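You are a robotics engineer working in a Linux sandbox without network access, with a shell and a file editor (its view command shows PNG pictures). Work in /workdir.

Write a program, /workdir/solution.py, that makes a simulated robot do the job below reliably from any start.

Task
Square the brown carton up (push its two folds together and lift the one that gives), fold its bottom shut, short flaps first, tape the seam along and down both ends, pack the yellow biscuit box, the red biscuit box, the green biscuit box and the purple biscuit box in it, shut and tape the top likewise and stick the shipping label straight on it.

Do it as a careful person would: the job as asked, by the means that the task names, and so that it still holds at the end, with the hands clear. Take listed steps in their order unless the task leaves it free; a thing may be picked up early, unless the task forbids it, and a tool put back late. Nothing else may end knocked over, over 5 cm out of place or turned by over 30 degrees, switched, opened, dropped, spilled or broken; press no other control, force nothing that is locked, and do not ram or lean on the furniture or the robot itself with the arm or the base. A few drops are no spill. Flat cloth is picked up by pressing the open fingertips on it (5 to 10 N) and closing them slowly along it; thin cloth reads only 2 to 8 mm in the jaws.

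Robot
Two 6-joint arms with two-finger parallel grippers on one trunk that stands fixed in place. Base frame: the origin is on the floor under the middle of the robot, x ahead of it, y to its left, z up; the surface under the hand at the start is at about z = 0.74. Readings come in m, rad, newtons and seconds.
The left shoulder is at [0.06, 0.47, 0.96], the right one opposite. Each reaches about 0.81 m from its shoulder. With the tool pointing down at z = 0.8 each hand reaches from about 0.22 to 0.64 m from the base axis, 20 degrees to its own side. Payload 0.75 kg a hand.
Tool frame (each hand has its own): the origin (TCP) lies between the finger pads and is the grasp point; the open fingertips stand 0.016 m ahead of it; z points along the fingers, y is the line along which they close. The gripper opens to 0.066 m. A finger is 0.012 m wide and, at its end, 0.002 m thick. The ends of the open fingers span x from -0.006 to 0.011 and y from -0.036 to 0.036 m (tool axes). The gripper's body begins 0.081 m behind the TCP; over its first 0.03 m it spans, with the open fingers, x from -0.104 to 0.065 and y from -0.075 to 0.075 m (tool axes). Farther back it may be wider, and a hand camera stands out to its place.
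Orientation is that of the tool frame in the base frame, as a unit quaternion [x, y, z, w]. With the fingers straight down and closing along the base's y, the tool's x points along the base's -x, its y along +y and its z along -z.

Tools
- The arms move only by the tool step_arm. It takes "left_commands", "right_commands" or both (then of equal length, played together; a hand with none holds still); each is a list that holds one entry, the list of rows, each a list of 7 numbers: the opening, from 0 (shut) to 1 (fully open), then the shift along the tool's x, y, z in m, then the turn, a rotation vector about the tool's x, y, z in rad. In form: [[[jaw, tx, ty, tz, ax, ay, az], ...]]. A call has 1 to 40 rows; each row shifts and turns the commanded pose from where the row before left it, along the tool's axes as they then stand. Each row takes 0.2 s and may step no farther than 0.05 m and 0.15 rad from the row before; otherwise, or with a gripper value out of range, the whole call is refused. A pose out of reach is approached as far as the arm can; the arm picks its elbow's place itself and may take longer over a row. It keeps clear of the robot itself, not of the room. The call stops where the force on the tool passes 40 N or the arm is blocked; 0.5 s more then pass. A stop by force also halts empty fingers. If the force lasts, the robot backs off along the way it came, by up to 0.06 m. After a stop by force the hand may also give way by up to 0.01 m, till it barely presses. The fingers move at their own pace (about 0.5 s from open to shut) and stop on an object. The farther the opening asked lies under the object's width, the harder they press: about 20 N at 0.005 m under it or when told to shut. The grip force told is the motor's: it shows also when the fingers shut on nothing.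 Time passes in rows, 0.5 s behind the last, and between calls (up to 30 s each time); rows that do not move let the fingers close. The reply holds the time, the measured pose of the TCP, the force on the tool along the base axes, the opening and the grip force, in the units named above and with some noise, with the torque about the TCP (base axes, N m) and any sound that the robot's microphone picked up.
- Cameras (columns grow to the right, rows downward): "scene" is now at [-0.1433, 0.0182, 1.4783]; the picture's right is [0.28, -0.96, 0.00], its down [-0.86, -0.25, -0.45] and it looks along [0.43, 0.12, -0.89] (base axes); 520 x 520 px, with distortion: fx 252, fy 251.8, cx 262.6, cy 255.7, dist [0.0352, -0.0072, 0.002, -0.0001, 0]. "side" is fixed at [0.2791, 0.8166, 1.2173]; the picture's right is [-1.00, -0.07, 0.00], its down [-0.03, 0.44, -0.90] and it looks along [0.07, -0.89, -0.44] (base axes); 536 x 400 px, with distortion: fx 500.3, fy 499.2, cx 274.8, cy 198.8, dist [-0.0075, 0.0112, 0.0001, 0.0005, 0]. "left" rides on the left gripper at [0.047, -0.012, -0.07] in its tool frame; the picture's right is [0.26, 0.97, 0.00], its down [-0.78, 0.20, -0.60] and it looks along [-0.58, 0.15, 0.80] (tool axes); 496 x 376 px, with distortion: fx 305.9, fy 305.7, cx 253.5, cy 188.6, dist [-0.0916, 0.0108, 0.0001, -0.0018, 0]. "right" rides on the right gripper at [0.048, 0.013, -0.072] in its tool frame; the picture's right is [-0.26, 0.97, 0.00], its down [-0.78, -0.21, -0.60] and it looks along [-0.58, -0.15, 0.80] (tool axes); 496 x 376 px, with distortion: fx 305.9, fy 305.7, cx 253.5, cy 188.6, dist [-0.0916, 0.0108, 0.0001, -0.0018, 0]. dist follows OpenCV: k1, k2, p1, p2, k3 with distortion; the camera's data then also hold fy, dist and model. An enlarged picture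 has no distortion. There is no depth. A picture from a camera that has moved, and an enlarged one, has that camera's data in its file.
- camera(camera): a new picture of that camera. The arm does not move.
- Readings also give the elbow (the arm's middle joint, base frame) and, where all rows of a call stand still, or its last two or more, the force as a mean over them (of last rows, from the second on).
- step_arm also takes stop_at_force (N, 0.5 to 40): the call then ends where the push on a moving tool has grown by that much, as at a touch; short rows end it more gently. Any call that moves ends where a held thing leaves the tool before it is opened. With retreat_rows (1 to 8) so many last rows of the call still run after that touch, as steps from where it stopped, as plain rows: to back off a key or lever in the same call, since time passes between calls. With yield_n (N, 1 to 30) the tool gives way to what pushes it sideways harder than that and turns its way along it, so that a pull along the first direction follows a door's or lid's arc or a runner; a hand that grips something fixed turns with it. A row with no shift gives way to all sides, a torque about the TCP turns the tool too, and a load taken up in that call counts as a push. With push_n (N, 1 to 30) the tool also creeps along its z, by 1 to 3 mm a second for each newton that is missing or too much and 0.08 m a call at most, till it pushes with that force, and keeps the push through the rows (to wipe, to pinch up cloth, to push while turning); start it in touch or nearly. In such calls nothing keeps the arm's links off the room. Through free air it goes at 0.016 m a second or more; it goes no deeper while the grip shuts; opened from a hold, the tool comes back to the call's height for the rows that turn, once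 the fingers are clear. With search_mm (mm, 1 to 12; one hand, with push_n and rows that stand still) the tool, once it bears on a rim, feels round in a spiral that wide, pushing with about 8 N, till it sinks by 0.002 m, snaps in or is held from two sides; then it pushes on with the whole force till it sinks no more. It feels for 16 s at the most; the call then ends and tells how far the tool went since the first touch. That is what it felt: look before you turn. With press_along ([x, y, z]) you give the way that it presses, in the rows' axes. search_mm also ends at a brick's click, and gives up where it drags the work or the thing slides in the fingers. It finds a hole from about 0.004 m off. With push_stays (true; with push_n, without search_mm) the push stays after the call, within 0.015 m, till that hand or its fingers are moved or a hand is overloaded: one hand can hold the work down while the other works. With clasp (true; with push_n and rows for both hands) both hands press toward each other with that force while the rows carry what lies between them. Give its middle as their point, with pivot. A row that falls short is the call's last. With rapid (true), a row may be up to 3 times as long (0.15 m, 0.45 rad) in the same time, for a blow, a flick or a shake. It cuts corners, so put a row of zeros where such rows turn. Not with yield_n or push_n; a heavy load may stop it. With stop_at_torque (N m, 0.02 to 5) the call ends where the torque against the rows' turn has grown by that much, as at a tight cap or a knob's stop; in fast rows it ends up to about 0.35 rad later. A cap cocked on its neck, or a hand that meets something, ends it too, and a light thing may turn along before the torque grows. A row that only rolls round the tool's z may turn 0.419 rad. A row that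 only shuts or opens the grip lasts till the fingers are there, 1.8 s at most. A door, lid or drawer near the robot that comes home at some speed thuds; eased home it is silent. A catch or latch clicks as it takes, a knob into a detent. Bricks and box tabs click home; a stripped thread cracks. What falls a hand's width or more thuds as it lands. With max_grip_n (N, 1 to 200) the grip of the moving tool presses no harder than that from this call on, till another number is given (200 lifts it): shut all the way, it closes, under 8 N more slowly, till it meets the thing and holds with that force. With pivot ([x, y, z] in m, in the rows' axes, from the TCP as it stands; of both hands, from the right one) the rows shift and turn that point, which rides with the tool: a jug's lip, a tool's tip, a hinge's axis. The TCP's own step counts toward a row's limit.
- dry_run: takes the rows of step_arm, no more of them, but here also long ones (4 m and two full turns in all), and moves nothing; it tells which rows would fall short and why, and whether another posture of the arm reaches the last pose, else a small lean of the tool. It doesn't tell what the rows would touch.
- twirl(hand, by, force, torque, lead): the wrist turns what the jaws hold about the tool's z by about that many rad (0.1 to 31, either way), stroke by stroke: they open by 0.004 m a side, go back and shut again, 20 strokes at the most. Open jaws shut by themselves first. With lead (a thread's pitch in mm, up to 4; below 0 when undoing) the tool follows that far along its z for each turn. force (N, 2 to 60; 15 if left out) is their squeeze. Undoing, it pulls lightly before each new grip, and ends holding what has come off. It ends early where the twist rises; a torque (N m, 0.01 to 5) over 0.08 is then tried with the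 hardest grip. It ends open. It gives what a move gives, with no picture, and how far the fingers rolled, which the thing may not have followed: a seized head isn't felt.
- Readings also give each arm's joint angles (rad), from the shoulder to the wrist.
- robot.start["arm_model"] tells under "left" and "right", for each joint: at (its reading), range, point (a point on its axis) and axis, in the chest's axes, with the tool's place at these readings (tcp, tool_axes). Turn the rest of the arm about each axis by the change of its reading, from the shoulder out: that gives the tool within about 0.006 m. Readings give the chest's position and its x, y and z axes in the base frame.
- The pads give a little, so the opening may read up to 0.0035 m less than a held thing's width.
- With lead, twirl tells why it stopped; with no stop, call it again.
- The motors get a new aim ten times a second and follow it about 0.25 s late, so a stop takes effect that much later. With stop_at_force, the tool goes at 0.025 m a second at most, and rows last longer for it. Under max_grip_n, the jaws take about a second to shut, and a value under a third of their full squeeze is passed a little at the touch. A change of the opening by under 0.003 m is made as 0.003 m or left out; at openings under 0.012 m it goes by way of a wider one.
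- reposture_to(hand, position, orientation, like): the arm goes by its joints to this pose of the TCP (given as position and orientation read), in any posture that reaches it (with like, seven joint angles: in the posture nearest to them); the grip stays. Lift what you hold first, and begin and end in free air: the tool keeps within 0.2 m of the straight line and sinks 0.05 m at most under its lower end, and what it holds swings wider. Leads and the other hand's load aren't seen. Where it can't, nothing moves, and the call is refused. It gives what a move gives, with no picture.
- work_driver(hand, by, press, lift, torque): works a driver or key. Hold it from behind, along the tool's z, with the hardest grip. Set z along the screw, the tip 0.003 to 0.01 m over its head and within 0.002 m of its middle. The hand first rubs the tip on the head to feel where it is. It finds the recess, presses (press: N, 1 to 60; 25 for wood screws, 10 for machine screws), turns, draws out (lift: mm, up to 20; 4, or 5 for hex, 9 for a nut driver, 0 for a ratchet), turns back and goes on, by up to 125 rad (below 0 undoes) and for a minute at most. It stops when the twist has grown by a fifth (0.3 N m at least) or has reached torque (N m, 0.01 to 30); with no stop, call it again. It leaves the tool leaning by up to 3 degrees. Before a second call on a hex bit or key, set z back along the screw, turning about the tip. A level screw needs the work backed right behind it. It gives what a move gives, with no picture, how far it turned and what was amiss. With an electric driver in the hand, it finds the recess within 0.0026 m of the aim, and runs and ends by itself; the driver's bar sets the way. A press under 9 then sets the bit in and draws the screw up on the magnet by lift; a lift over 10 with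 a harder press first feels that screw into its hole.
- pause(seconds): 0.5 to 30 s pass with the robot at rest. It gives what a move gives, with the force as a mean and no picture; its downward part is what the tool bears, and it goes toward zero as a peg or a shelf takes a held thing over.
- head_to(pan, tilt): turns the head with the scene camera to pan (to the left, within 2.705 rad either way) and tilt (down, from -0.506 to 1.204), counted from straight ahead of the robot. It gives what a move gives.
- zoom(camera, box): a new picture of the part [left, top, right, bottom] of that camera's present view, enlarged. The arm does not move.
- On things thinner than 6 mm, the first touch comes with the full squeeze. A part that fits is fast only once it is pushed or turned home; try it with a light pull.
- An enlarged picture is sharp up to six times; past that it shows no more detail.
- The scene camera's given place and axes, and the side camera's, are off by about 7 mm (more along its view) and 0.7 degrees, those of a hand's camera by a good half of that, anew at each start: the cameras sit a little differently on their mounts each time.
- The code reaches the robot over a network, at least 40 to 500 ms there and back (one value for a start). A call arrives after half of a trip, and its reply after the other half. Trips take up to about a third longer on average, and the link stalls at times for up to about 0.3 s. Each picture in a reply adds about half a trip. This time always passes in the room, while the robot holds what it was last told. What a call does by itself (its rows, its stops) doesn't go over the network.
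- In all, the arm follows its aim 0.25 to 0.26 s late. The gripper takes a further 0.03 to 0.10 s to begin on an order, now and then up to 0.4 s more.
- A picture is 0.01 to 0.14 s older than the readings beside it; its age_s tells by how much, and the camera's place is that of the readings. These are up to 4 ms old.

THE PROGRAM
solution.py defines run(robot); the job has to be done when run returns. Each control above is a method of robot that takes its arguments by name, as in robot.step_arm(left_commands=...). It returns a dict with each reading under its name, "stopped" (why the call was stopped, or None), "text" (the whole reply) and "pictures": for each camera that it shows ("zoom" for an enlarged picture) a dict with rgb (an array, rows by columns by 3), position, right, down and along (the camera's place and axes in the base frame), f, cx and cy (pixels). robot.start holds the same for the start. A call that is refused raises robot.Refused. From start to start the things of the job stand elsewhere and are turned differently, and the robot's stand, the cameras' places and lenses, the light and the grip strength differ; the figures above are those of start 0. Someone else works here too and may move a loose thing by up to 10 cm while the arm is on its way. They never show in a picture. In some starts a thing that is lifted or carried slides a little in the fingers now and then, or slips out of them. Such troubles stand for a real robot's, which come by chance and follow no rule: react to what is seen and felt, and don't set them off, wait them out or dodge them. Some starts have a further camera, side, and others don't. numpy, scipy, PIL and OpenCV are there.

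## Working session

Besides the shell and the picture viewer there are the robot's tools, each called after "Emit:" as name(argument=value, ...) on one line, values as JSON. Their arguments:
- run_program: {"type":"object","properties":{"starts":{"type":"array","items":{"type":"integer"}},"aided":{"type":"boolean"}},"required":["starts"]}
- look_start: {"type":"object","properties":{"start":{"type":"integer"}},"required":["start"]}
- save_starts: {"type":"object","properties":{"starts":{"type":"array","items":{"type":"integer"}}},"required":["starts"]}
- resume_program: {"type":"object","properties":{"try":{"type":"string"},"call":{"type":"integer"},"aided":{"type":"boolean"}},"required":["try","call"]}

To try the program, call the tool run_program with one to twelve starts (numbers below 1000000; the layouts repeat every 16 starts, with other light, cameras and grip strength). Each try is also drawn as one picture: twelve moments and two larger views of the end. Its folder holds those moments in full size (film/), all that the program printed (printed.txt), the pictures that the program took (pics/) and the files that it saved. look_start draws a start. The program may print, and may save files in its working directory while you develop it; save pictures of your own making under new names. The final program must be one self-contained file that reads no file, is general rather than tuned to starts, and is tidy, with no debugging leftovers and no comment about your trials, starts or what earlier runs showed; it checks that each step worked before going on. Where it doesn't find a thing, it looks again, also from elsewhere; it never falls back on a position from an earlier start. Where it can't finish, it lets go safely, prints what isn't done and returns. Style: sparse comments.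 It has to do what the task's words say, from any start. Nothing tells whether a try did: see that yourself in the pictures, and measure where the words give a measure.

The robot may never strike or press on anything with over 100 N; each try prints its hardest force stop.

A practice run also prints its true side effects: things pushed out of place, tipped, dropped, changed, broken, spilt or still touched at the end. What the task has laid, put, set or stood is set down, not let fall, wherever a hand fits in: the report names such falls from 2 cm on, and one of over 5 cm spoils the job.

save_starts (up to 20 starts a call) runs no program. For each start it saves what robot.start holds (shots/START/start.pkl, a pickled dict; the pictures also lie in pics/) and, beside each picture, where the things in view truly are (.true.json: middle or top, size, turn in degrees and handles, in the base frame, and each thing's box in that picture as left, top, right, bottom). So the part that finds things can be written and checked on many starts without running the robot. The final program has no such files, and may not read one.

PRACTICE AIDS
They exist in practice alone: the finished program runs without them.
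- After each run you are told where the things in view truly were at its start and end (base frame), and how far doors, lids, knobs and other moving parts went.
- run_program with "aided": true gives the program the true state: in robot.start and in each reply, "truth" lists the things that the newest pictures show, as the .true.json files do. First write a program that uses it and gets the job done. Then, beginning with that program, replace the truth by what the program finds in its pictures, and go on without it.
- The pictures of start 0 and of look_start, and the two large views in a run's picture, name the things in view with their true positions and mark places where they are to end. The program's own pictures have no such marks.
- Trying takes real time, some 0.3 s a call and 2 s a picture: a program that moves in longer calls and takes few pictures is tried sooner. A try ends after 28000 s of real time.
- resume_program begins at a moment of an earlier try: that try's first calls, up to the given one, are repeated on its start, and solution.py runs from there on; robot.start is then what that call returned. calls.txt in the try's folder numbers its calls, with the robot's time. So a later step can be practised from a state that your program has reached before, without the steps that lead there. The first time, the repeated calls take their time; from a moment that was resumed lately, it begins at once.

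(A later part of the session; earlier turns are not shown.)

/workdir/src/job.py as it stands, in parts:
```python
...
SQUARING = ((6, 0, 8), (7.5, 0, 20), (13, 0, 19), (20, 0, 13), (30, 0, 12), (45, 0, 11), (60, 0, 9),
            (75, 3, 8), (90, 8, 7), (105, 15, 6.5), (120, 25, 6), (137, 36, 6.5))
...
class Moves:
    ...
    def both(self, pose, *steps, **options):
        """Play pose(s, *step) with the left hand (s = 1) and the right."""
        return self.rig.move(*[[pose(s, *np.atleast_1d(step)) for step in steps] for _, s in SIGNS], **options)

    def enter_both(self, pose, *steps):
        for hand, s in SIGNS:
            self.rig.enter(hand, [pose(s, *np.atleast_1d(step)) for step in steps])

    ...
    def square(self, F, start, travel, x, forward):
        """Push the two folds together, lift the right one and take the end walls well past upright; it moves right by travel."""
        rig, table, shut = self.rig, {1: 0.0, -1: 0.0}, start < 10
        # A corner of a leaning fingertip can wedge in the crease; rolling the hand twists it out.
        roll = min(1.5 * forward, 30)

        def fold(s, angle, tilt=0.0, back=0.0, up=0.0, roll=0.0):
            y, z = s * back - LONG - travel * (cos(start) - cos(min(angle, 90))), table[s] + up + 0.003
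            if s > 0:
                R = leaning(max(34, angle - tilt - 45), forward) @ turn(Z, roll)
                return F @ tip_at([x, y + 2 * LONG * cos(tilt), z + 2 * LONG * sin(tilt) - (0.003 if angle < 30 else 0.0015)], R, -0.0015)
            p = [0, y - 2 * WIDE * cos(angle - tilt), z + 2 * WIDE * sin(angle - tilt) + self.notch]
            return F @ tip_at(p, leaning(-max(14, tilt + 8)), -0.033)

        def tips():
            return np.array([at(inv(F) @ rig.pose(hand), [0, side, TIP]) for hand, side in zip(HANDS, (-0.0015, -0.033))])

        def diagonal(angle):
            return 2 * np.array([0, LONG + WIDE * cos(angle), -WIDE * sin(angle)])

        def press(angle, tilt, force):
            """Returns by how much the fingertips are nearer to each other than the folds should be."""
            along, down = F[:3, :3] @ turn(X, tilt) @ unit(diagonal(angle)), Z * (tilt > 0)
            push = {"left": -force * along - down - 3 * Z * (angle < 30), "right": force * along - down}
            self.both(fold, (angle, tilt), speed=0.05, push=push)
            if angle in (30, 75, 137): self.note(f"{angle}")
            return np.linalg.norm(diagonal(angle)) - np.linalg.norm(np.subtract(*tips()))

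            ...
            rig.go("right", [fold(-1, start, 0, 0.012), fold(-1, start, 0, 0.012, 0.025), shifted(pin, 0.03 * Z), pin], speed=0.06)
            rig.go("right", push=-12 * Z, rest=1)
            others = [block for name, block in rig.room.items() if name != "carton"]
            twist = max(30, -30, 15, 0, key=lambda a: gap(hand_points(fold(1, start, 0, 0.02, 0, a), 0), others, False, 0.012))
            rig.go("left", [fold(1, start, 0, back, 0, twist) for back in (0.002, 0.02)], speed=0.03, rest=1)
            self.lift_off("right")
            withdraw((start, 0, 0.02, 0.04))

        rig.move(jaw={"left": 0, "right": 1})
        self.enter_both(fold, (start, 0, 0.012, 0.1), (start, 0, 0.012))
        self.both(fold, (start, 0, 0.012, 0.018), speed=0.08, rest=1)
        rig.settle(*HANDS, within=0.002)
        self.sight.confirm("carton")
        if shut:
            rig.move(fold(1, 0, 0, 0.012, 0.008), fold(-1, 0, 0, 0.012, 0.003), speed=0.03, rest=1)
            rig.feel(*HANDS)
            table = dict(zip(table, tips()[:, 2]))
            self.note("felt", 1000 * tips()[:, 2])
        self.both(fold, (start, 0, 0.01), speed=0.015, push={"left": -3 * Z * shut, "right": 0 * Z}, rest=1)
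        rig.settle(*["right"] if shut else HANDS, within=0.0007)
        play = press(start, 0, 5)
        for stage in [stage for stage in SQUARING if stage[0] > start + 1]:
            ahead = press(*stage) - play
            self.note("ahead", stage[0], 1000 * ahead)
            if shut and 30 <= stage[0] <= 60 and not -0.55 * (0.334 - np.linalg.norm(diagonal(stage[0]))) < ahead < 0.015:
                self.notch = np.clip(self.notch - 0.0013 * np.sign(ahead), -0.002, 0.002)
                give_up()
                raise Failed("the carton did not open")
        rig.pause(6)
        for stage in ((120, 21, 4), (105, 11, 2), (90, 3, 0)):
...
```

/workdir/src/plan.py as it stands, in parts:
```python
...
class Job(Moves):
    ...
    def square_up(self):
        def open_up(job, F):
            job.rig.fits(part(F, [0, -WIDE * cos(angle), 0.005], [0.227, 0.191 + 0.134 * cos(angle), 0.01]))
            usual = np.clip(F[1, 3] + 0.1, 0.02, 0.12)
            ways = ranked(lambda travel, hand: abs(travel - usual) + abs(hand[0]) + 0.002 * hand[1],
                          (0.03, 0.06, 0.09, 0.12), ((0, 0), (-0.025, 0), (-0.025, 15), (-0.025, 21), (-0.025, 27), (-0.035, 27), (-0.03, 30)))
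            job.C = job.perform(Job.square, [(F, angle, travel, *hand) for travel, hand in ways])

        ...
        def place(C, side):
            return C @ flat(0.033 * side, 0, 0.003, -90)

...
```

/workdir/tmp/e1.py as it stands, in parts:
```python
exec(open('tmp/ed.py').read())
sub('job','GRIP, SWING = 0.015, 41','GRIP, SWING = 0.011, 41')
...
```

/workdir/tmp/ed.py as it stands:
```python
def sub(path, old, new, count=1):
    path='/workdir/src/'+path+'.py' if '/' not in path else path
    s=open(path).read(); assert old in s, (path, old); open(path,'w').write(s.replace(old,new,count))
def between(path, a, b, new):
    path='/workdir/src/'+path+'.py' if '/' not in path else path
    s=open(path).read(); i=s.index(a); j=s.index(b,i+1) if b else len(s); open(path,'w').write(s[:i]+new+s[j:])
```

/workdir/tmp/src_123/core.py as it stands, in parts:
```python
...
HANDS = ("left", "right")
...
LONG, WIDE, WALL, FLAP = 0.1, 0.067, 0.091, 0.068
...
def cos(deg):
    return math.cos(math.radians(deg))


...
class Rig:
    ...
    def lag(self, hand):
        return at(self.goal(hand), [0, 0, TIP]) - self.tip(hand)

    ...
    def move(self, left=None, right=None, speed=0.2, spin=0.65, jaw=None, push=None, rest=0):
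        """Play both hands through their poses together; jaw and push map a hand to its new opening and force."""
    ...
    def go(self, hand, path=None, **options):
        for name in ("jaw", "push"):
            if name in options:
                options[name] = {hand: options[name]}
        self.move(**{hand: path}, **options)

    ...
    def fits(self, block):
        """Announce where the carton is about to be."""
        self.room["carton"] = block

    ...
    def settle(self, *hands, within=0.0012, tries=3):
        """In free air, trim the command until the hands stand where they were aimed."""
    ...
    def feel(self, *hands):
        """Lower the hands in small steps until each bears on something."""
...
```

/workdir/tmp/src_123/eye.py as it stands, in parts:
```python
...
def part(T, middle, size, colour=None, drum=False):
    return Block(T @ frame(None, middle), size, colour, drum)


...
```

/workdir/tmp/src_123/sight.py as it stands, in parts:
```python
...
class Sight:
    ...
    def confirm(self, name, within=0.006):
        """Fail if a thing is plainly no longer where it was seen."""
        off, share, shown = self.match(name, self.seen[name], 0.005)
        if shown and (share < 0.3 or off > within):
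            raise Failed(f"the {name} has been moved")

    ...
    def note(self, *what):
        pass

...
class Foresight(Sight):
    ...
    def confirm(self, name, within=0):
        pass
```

```bash
cd /workdir && sed -n '/^square/,$p' runs/125_start80/log.txt | grep -v "short\|see " | cut -c1-130 | head -75
```

```text
square [(0.334 0.122 -0) 2 0.12 -0.035 27] cp 194
  203 L 13.2 z8.1 [-1 -1 -0] [-2  2  5] R -11.7 z6.1 [2 -0 1] [0 1 3]
  204 L 12.5 z7.1 [-2 -0 -1] [-2  3  5] R -12.2 z4.0 [3 0 1] [-1  0  4]
  205 L 12.6 z6.7 [-2 -1 -2] [-3  4 11] R -12.1 z2.4 [2 0 1] [-1 -1  4]
  206 L 12.6 z6.7 [-2 -1 -3] [-4  7 16] R -12.1 z1.0 [2 0 1] [0 1 4]
  207 L 12.6 z6.7 [-2 -1 -3] [-5  6 14] R -12.1 z0.7 [2 0 -0] [-1 -2  6]
  208 L 12.7 z6.7 [-2 -1 -3] [-6  7 15] R -12.1 z0.7 [2 0 -2] [-2 -2  9]
  felt [6.65 0.705]
  209 L 12.6 z6.8 [-2 -3 -0] [ 0  2 -7] R -10.4 z11.7 [-0 0 -3] [ 1  0 -6]
  210 L 12.4 z6.9 [-2 -2 -0] [-1  2 -6] R -9.7 z8.1 [0 -0 1] [-4 -4  4]
  211 L 12.2 z7.0 [-2 -2 -0] [ 0  1 -7] R -9.2 z9.6 [-0 -1 -1] [ 1  0 -6]
  212 L 12.0 z7.1 [-2 -2 -0] [-2  2 -7] R -10.1 z7.8 [0 0 1] [-5 -7  3]
  213 L 4.2 z7.1 [-1 -4 -0] [-3 10  4] R 3.1 z9.8 [3 -3 -1] [ -5 -10   4]
  214 L 1.4 z7.0 [-1 -2 -0] [-2 10  3] R 1.4 z16.8 [3 -1 2] [ 0 -6 -5]
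  ahead 6 0.574
  215 L 1.0 z7.5 [-2 -2 -1] [-4 23  5] R 2.3 z21.8 [3 -2 0] [  4 -14  -4]
  ahead 7.5 1.48
  216 L -0.7 z7.8 [-2 -2 -1] [-2 21  7] R 2.5 z34.4 [2 -2 0] [  1 -16  -5]
  ahead 13 1.2
  ahead 20 0.848
  218 30: lag [-4 -2 -2] [1 -1 -0] o 0.0 66.0 0.321 0.108 4 th30 
  ahead 30 1.14
  ahead 45 4.12
  ahead 60 6.88
  222 75: lag [-2 1 -4] [2 -5 -2] o 0.0 66.0 0.318 0.035 6 th74 
  ahead 75 7.93
  ahead 90 5.4
  ahead 105 6.5
  ahead 120 4.71
  227 137: lag [3 -9 13] [-7 6 2] o 0.0 66.0 0.326 -0.047 10 th135 tilt17 z0.839 
  ahead 137 -20.5
## step 2 standing it bottom up try 0 call 237 t=381 real=244
!! CRASH SystemError('stop') [('carry_out', 2429), ('job_note', 2547)]
```

```bash
cd /workdir && python3 - <<'E'
exec(open('tmp/ed.py').read())
sub('job','''        roll = min(1.5 * forward, 30)

        def fold(s, angle, tilt=0.0, back=0.0, up=0.0, roll=0.0):
            y, z = s * back - LONG - travel * (cos(start) - cos(min(angle, 90))), table[s] + up + 0.003
''','''        roll = min(1.5 * forward, 30)
        # The left fingertip jams if it slides on the table, so the carton comes to it and only later moves right.
        aside, still = 0.012 * shut, max(start, 20)

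        def fold(s, angle, tilt=0.0, back=0.0, up=0.0, roll=0.0):
            moved = (travel * cos(start) + aside) * (1 - cos(np.clip(angle, still, 90)) / cos(still)) - aside
            y, z = s * back - LONG - moved, table[s] + up + 0.003
''')
sub('job','''        def press(angle, tilt, force):''','''        def beside(s, angle, up):
            return fold(s, angle, 0, 0.012 - s * aside, up)

        def press(angle, tilt, force, up=0.0):''')
sub('job','''            push = {"left": -force * along - down - 3 * Z * (angle < 30), "right": force * along - down}
            self.both(fold, (angle, tilt), speed=0.05, push=push)
''','''            push = {"left": -force * along - down - np.interp(angle, (13, 30), (5, 0)) * Z, "right": force * along - down}
            rig.move(fold(1, angle, tilt), fold(-1, angle, tilt, 0, up), speed=0.05, push=push)
''')
between('job','''        rig.move(jaw={"left": 0, "right": 1})
        self.enter_both(fold''','''        for stage in [stage for stage in SQUARING''','''        length = 0.191 + 0.134 * cos(start) + aside
        rig.fits(part(F, [0, aside / 2 - WIDE * cos(start), 0.005], [0.227, length, 0.01]))
        rig.move(jaw={"left": 0, "right": 1})
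        self.enter_both(beside, (start, 0.1), (start, 0))
        self.both(beside, (start, 0.018), speed=0.08, rest=1)
        rig.settle(*HANDS, within=0.002)
        self.sight.confirm("carton")
        trim = 0.0
        if shut:
            rig.move(beside(1, 0, 0.008), beside(-1, 0, 0.003), speed=0.03, rest=1)
            rig.feel(*HANDS)
            table = dict(zip(table, tips()[:, 2]))
            self.note("felt", 1000 * tips()[:, 2])
            self.both(beside, (start, 0), speed=0.03, push={"left": -3 * Z}, rest=1)
            for back in (0.02, 0.017, 0.014, 0.008, 0.002):
                rig.go("right", fold(-1, start, 0, back, trim), speed=0.03, rest=1)
                trim += 0.8 * np.clip(rig.lag("right")[2] - trim, -0.003, 0.003)
        else:
            rig.place(beside(1, start, 0), beside(-1, start, 0), speed=0.03)
        play = press(start, 0, 5, trim)
''')
sub('plan','''            job.rig.fits(part(F, [0, -WIDE * cos(angle), 0.005], [0.227, 0.191 + 0.134 * cos(angle), 0.01]))
''','')
E
grep -n "def unsquared" -A22 src/sight.py | grep -n "return\|angle" ; ./B 'watch=False, trace=True, upto=0.03, cp="125_start80/cps194.pkl", main=square_test'
```

```text
1:223:    def unsquared(self, F, angle=None):
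2:224-        """The lying carton, flat or opened by any angle."""
7:229-            return [(x - WIDE * sin(yaw), y + WIDE * cos(yaw), yaw, 2) for x, y, yaw in places] + opened
9:231-        guess = None if F is None else [*place_of(F), angle or 2]
10:232-        F, (angle,) = self.carton(lying_parts, guess, (0.01, 0.01, 3, 8 if angle else 3), TABLE, elsewhere)
11:233-        return F, max(2.0, angle - 2) if angle < 10 else angle
13:235-    def lying(self, F, angle, bottom=OPEN, doubt=10):
14:236-        """The lying carton: the middle of its lower wall, and the angle of its end walls."""
15:237-        F, (angle,) = self.carton(lambda *p: lying_parts(*p, bottom), [*place_of(F), angle], (0.012, 0.012, 4, doubt), TABLE)
16:238-        return F, angle
20:242-        C, x = self.carton(lambda x, y, yaw, angle, *flaps: standing_parts(flat(x, y, C[2, 3], yaw), angle, flaps),
23:245-        return C, x[1:]
```

Emit:
resume_program(try="125_start80", call=194)

```text
start 80: the program ran to its end; ended at 381 s after 41 calls; force stops 0; side effects: none; picture: runs/126_start80/film.png
truly, at the start (base frame, m): yellow biscuit box middle [0.527, 0.162, 0.756], turned 110.0 degrees; brown carton inside top [0.212, 0.024, 0.811], turned -102.0 degrees; red biscuit box middle [0.4, 0.151, 0.756], turned 57.0 degrees; green biscuit box middle [0.523, 0.033, 0.756], turned -115.0 degrees; purple biscuit box middle [0.419, -0.078, 0.756], turned 0.0 degrees; shipping label middle [0.362, 0.313, 0.815], turned -91.0 degrees; label feeder middle [0.4, 0.312, 0.777], turned -91.0 degrees; baked pineapple tart middle [0.407, 0.437, 0.759], turned -43.0 degrees; cashew cookie middle [0.349, 0.437, 0.759], turned 51.0 degrees; cashew cookie middle [0.407, 0.495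, 0.759], turned -43.0 degrees; brown carton left top flap middle [0.332, 0.032, 0.748], turned to 0.0 degrees (shut 90.0, open 0.0); brown carton front top flap middle [0.33, 0.0, 0.742], turned to 0.0 degrees (shut 90.0, open 0.0); brown carton back top flap middle [0.302, -0.133, 0.75], turned to 0.0 degrees (shut 90.0, open 0.0); chocolate tart middle [0.349, 0.495, 0.759], turned 51.0 degrees; brown carton left wall middle [0.258, 0.048, 0.748], turned to 2.0 degrees (shut 90.0, open 0.0); cashew cookie middle [0.291, 0.437, 0.759], turned 4.0 degrees
truly, at the end (base frame, m): brown carton middle [0.323, -0.028, 0.742], turned -84.0 degrees; yellow biscuit box middle [0.527, 0.162, 0.756], turned 110.0 degrees; brown carton inside top [0.283, -0.032, 0.811], turned -84.0 degrees; red biscuit box middle [0.515, 0.248, 0.756], turned 1.0 degrees; green biscuit box middle [0.523, 0.033, 0.756], turned -115.0 degrees; purple biscuit box middle [0.507, -0.076, 0.756], turned 1.0 degrees; shipping label middle [0.362, 0.313, 0.815], turned -91.0 degrees; chocolate tart middle [0.291, 0.495, 0.759], turned -43.0 degrees; baked pineapple tart middle [0.233, 0.495, 0.759], turned 4.0 degrees; baked pineapple tart middle [0.291, 0.553, 0.759], turned 51.0 degrees; cashew cookie middle [0.233, 0.553, 0.759], turned -90.0 degrees; cashew cookie middle [0.291, 0.437, 0.759], turned 4.0 degrees; chocolate tart middle [0.233, 0.437, 0.759], turned -90.0 degrees; chocolate tart middle [0.349, 0.495, 0.759], turned 51.0 degrees; chocolate tart middle [0.349, 0.553, 0.759], turned 4.0 degrees; cashew cookie middle [0.349, 0.437, 0.759], turned 51.0 degrees
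truly, parts that move: brown carton left top flap turns from 90 (shut) to 0 (open) degrees: 0 at the start, 0 to 0.3 on the way, 0.2 at the end; brown carton front top flap turns from 90 (shut) to 0 (open) degrees: 0 at the start, 0 to 1.7 on the way, 1.3 at the end; brown carton back top flap turns from 90 (shut) to 0 (open) degrees: 0 at the start, 0 to 0.4 on the way, 0.4 at the end; brown carton left wall turns from 90 (shut) to 0 (open) degrees: 2 at the start, 2 to 135 on the way, 90.7 at the end; brown carton back wall turns from 90 (shut) to 0 (open) degrees: 178 at the start, 45 to 178 on the way, 89.3 at the end; brown carton right wall turns from 90 (shut) to 0 (open) degrees: 2 at the start, 2 to 135 on the way, 90.7 at the end; brown carton back bottom flap turns from 90 (shut) to 0 (open) degrees: 0 at the start, 0 to 0 on the way, 0 at the end; brown carton left bottom flap turns from 90 (shut) to 0 (open) degrees: 0 at the start, 0 to 0 on the way, 0 at the end
```

```bash
cd /workdir && sed -n '/felt/,$p' runs/126_start80/log.txt | cut -c1-130
```

```text
  felt [6.38 0.703]
  208 L 13.9 z8.0 [-2 -2 -2] [ 3 -1 -9] R -13.9 z8.0 [3 2 1] [ 1  0 -6]
  209 L 14.0 z8.0 [-2 -2 -2] [ 2 -1 -6] R -10.4 z7.7 [-0 2 1] [-4 -6  3]
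  210 L 14.0 z8.1 [-2 -2 -2] [ 2 -1 -6] R -6.7 z8.6 [-0 2 1] [-4 -6  3]
  211 L 13.7 z8.1 [-1 -2 -2] [ 4 -1 -5] R -4.5 z8.3 [0 3 2] [-4 -7  3]
  212 L 13.7 z8.2 [-1 -2 -2] [ 3 -1 -4] R 1.0 z9.0 [-1 3 2] [-4 -7  3]
  213 L 13.8 z8.2 [-1 -2 -2] [ 2 -2 -4] R 7.6 z9.6 [-1 2 1] [-6 -8  2]
  214 L 13.5 z8.1 [0 -2 -2] [0 4 0] R 13.2 z10.0 [1 -1 0] [ -5 -10   3]
  215 L 12.9 z8.4 [1 -1 -2] [0 5 1] R 13.0 z16.9 [1 -0 1] [ 2 -6 -6]
  ahead 6 -0.0806
  216 L 12.6 z8.9 [1 -1 -2] [-1 19  0] R 14.0 z22.1 [0 -1 -0] [  5 -14  -3]
  ahead 7.5 0.675
  ahead 13 0.744
  ahead 20 0.192
  ahead 30 11.4
  ahead 45 9.55
  ahead 60 9.11
  ahead 75 9.98
  ahead 90 7.93
  ahead 105 7
  ahead 120 4.9
  ahead 137 -21.5
## end 235 ? real=82
```

```bash
cd /workdir && ls && ls runs | tail -8 && wc -l src/*.py
```

```text
B
F
L
O
S
b.sh
last.sh
mont.py
pics
runs
sheet.py
shots
solution.py
src
start0
tmp
tools.py
123_start91
123_start93
123_start94
123_start95
124_start80
124_start84
125_start80
126_start80
   415 src/core.py
   156 src/dev.py
    36 src/exp.py
   161 src/eye.py
   744 src/job.py
   474 src/plan.py
   217 src/room.py
   446 src/sight.py
  2649 total
```

```bash
cd /workdir && grep -n "def " src/job.py | head -100
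```

```text
17:def leaning(outward, forward=0.0):
22:def inward(s, pitch):
27:def upright(R):
31:def gun_grip(swing):
36:def carrying(lean):
40:def gun_at(C, H, y, z, lean, x=0.0):
50:def body(C, flaps=0.0):
55:def squeeze(T, force):
60:def above_end(C):
64:def pincer(pitch, yaw, depth):
70:def dabber(L, x, z):
74:def hold(grip):
80:def descent(T):
85:def has_room(hand, T, others, spare=0.012):
90:def grips(box, others, ways, spare=0.012):
102:    def __init__(self, rig, sight):
105:    def trial(self, floor):
111:    def rating(self, step, choice, floor=0.0):
120:    def choose(self, step, choices):
135:    def plan(self, step, choices):
144:    def perform(self, step, choices):
147:    def both(self, pose, *steps, **options):
151:    def enter_both(self, pose, *steps):
155:    def jaws(self, width, rest=1):
158:    def pinch_both(self):
164:    def note(self, *what):
167:    def lift_off(self, hand):
171:    def drag(self, F, goal, x, bulge):
175:        def carton(share):
178:        def finger(s, share, up=0.0):
206:    def square(self, F, start, travel, x, forward):
214:        def fold(s, angle, tilt=0.0, back=0.0, up=0.0, roll=0.0):
223:        def tips():
226:        def diagonal(angle):
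229:        def beside(s, angle, up):
232:        def press(angle, tilt, force, up=0.0):
240:        def withdraw(*way):
245:        def give_up():
292:    def stand(self, K, C, pitch=41):
299:        def carton(share, up):
305:        def pinch(s, share, back=0.0, up=0.0):
324:    def flare(self, C, start):
328:        def pinch(angle, back=0.0):
351:    def short_flaps(self, C):
353:        def finger(s, angle, r=0.046, up=0.0):
370:    def long_flaps(self, C, bent, middle, goal, far=86, rest=45):
372:        def carton(share):
375:        def pinch(s, angle, share=1.0, back=0.0, up=0.0):
407:    def press_shut(self, C, pitch=35, yaw=0):
420:    def gun_way(self, G, steps=((0, 8), (10, 7), (20, 5), (30, 4), (40, 2), (50, 1))):
425:    def take_gun(self, G):
447:    def swing_gun(self):
460:    def short_of_swing(self):
463:    def return_gun(self, G):
482:    def hold_aside(self, C, pitch=36, yaw=55, roll=0):
494:    def grip_on_gun(self, grip, swings=(0,)):
500:    def roll(self, C, H, *steps, **options):
504:    def poise(self, C, *steps, **options):
513:    def roll_to(self, C, H, y, z, lean, x, height):
520:    def tack(self, C):
528:    def strip(self, C):
566:    def slide(self, C, goal):
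568:        def clasp(s, share, back=0.0, up=0.0):
583:    def lay_down(self, C, x, pitch, spare):
585:        def carton(share, up=0.0):
589:        def clasp(s, share, back=0.0, up=0.0):
609:    def pick(self, name, hand, grip):
627:    def put_down(self, hand, T):
639:    def draw_box(self, name, way, hand, along, lean, spin):
657:    def put_in(self, hand, C, ys, floor, lean):
661:        def held(y, up=0.0):
667:        def shaft(y):
683:    def peel(self, L, pitch, yaw):
701:    def lay_label(self, goal, yaw, slope, roll):
705:        def hanging(T, rise, up):
708:        def pinch(rise, up=0.0, back=0.0):
712:        def far_end(L):
```

```bash
cd /workdir && sed -n 96,292p src/job.py
```

```text
        yield from ((hand, grip) for hand in hands if has_room(hand, box.T @ grip, others, spare))


class Moves:
    """The hands' movements; with a rehearsal for a rig, they are only thought through."""

    def __init__(self, rig, sight):
        self.rig, self.sight, self.grip, self.notch, self.plans = rig, sight, gun_grip(SWING), 0.0005, {}

    def trial(self, floor):
        trial = copy.copy(self)
        trial.rig = Rehearsal(self.rig, floor)
        trial.sight = Foresight(trial.rig, self.sight)
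        return trial

    def rating(self, step, choice, floor=0.0):
        """How much room a step leaves, less something for each box in its way; no lower than floor."""
        trial = self.trial(floor)
        try:
            step(trial, *choice)
        except Failed:
            return floor
        return trial.rig.rating - 0.1 * len(trial.rig.in_the_way)

    def choose(self, step, choices):
        """The choice with the best rating, and that rating; early ones are preferred."""
        best, merit, handicap = None, self.rig.floor, 0.0
        for choice in choices:
            handicap += 0.006 * (merit > 0.2)
            if merit + handicap >= 0.9:
                break
            value = self.rating(step, choice, merit + handicap) - handicap
            if value > merit + 1e-6:
                best, merit = choice, value
        self.note(f"rated {step.__name__} {merit:.2f}", best)
        if best is None:
            raise Failed("the hands have no room for it")
        return best, merit

    def plan(self, step, choices):
        """Choose, but keep to an earlier plan as long as it holds."""
        key = step.__qualname__, len(choices)
        choice, promise = self.plans.get(key, (None, 0))
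        least = max(0.4, promise - 0.15, self.rig.floor)
        if not (choice and any(all(map(np.allclose, choice, c)) for c in choices) and self.rating(step, choice, least) > least):
            self.plans[key] = self.choose(step, choices)
        return self.plans[key][0]

    def perform(self, step, choices):
        return step(self, *self.choose(step, choices)[0])

    def both(self, pose, *steps, **options):
        """Play pose(s, *step) with the left hand (s = 1) and the right."""
        return self.rig.move(*[[pose(s, *np.atleast_1d(step)) for step in steps] for _, s in SIGNS], **options)

    def enter_both(self, pose, *steps):
        for hand, s in SIGNS:
            self.rig.enter(hand, [pose(s, *np.atleast_1d(step)) for step in steps])

    def jaws(self, width, rest=1):
        self.rig.move(jaw={h: width for h in HANDS}, rest=rest)

    def pinch_both(self):
        self.jaws(0, rest=2)
        self.note("pinched")
        for hand in HANDS:
            self.rig.check_grip(hand, "flap", 0.001, 0.005)

    def note(self, *what):
        pass

    def lift_off(self, hand):
        self.rig.go(hand, push=np.zeros(3))
        self.rig.go(hand, shifted(self.rig.goal(hand), 0.04 * Z), speed=0.1)

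    def drag(self, F, goal, x, bulge):
        """Press two fingertips on the flat carton and slide it to goal."""
        rig, offset = self.rig, {1: 0 * Z, -1: 0 * Z}

        def carton(share):
            return shifted(blend(F, goal, share), bulge * sin(180 * share) * Y)

        def finger(s, share, up=0.0):
            T = carton(share)
            return tip_at(at(T, [x, 0.095 * s - 0.017, 0.007 + up]) + offset[s], T[:3, :3] @ leaning(6 * s, 6))

        for share in (1, 0.7, 0.4):
            rig.fits(part(carton(share), [0, -WIDE, 0.005], [0.227, 0.325, 0.01]))
        self.jaws(0, rest=0)
        self.enter_both(finger, (0, 0.07), 0, 0.5, 1, (1, 0.07))
        self.both(finger, (0, 0.018), speed=0.08, rest=1)
        rig.settle(*HANDS, within=0.002)
        self.sight.confirm("carton")
        self.both(finger, (0, 0.006), speed=0.03, rest=1)
        rig.feel(*HANDS)
        offset = {s: (rig.tip(hand)[2] - TABLE - 0.007) * Z for hand, s in SIGNS}
        self.both(finger, 0, speed=0.015, push=dict.fromkeys(HANDS, -7 * Z), rest=1)
        wanted = {s: at(finger(s, 1), TIP * Z) - rig.lag(hand) for hand, s in SIGNS}
        self.both(finger, 0.25, 0.5, 0.75, 1, speed=0.05, spin=0.25, rest=1)
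        for _ in range(3):
            short = {s: (wanted[s] - rig.tip(hand)) * [1, 1, 0] for hand, s in SIGNS}
            self.note("short", 1000 * short[1][:2], 1000 * short[-1][:2], 1000 * offset[1][2], 1000 * offset[-1][2])
            if max(map(np.linalg.norm, short.values())) < 0.0015:
                break
            offset = {s: offset[s] + np.clip(short[s], -0.008, 0.008) for s in short}
            self.both(finger, 1, speed=0.03, rest=1)
        offset = {s: offset[s] * Z for s in offset}
        self.both(finger, (1, 0.015), speed=0.05, push=dict.fromkeys(HANDS, 0 * Z))
        self.both(finger, (1, 0.07))

    def square(self, F, start, travel, x, forward):
        """Push the two folds together, lift the right one and take the end walls well past upright; it moves right by travel."""
        rig, table, shut = self.rig, {1: 0.0, -1: 0.0}, start < 10
        # A corner of a leaning fingertip can wedge in the crease; rolling the hand twists it out.
        roll = min(1.5 * forward, 30)
        # The left fingertip jams if it slides on the table, so the carton comes to it and only later moves right.
        aside, still = 0.012 * shut, max(start, 20)

        def fold(s, angle, tilt=0.0, back=0.0, up=0.0, roll=0.0):
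            moved = (travel * cos(start) + aside) * (1 - cos(np.clip(angle, still, 90)) / cos(still)) - aside
            y, z = s * back - LONG - moved, table[s] + up + 0.003
            if s > 0:
                R = leaning(max(34, angle - tilt - 45), forward) @ turn(Z, roll)
                return F @ tip_at([x, y + 2 * LONG * cos(tilt), z + 2 * LONG * sin(tilt) - (0.003 if angle < 30 else 0.0015)], R, -0.0015)
            p = [0, y - 2 * WIDE * cos(angle - tilt), z + 2 * WIDE * sin(angle - tilt) + self.notch]
            return F @ tip_at(p, leaning(-max(14, tilt + 8)), -0.033)

        def tips():
            return np.array([at(inv(F) @ rig.pose(hand), [0, side, TIP]) for hand, side in zip(HANDS, (-0.0015, -0.033))])

        def diagonal(angle):
            return 2 * np.array([0, LONG + WIDE * cos(angle), -WIDE * sin(angle)])

        def beside(s, angle, up):
            return fold(s, angle, 0, 0.012 - s * aside, up)

        def press(angle, tilt, force, up=0.0):
            """Returns by how much the fingertips are nearer to each other than the folds should be."""
            along, down = F[:3, :3] @ turn(X, tilt) @ unit(diagonal(angle)), Z * (tilt > 0)
            push = {"left": -force * along - down - np.interp(angle, (13, 30), (5, 0)) * Z, "right": force * along - down}
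            rig.move(fold(1, angle, tilt), fold(-1, angle, tilt, 0, up), speed=0.05, push=push)
            if angle in (30, 75, 137): self.note(f"{angle}")
            return np.linalg.norm(diagonal(angle)) - np.linalg.norm(np.subtract(*tips()))

        def withdraw(*way):
            self.both(fold, *way, speed=0.04, push=squeeze(F, 0))
            self.both(fold, (way[-1][0], 0, 0.04, 0.05), speed=0.1)
            rig.park()

        def give_up():
            """The left fingertip may be wedged in its fold; it twists out while the right one holds the carton down."""
            press(start, 0, 3)
            rig.move(push=squeeze(F, 0))
            pin = F @ tip_at([0, -0.2, table[-1] + 0.008], leaning(-6), -0.033)
            rig.go("right", [fold(-1, start, 0, 0.012), fold(-1, start, 0, 0.012, 0.025), shifted(pin, 0.03 * Z), pin], speed=0.06)
            rig.go("right", push=-12 * Z, rest=1)
            others = [block for name, block in rig.room.items() if name != "carton"]
            twist = max(30, -30, 15, 0, key=lambda a: gap(hand_points(fold(1, start, 0, 0.02, 0, a), 0), others, False, 0.012))
            rig.go("left", [fold(1, start, 0, back, 0, twist) for back in (0.002, 0.02)], speed=0.03, rest=1)
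            self.lift_off("right")
            withdraw((start, 0, 0.02, 0.04))

        length = 0.191 + 0.134 * cos(start) + aside
        rig.fits(part(F, [0, aside / 2 - WIDE * cos(start), 0.005], [0.227, length, 0.01]))
        rig.move(jaw={"left": 0, "right": 1})
        self.enter_both(beside, (start, 0.1), (start, 0))
        self.both(beside, (start, 0.018), speed=0.08, rest=1)
        rig.settle(*HANDS, within=0.002)
        self.sight.confirm("carton")
        trim = 0.0
        if shut:
            rig.move(beside(1, 0, 0.008), beside(-1, 0, 0.003), speed=0.03, rest=1)
            rig.feel(*HANDS)
            table = dict(zip(table, tips()[:, 2]))
            self.note("felt", 1000 * tips()[:, 2])
            self.both(beside, (start, 0), speed=0.03, push={"left": -3 * Z}, rest=1)
            for back in (0.02, 0.017, 0.014, 0.008, 0.002):
                rig.go("right", fold(-1, start, 0, back, trim), speed=0.03, rest=1)
                trim += 0.8 * np.clip(rig.lag("right")[2] - trim, -0.003, 0.003)
        else:
            rig.place(beside(1, start, 0), beside(-1, start, 0), speed=0.03)
        play = press(start, 0, 5, trim)
        for stage in [stage for stage in SQUARING if stage[0] > start + 1]:
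            ahead = press(*stage) - play
            self.note("ahead", stage[0], 1000 * ahead)
            if shut and 30 <= stage[0] <= 60 and not -0.55 * (0.334 - np.linalg.norm(diagonal(stage[0]))) < ahead < 0.015:
                self.notch = np.clip(self.notch - 0.0013 * np.sign(ahead), -0.002, 0.002)
                give_up()
                raise Failed("the carton did not open")
        rig.pause(6)
        for stage in ((120, 21, 4), (105, 11, 2), (90, 3, 0)):
            press(*stage)
        rig.fits(part(F, [0, -travel * cos(start), 0.07], [0.227, 0.21, 0.14]))
        withdraw((88, 0, 0.002, 0.002, roll), (82, 0, 0.006, 0.002, roll), (78, 0, 0.03, 0.002))
        return F @ frame(None, [0, -travel * cos(start), 0])

    def stand(self, K, C, pitch=41):
```

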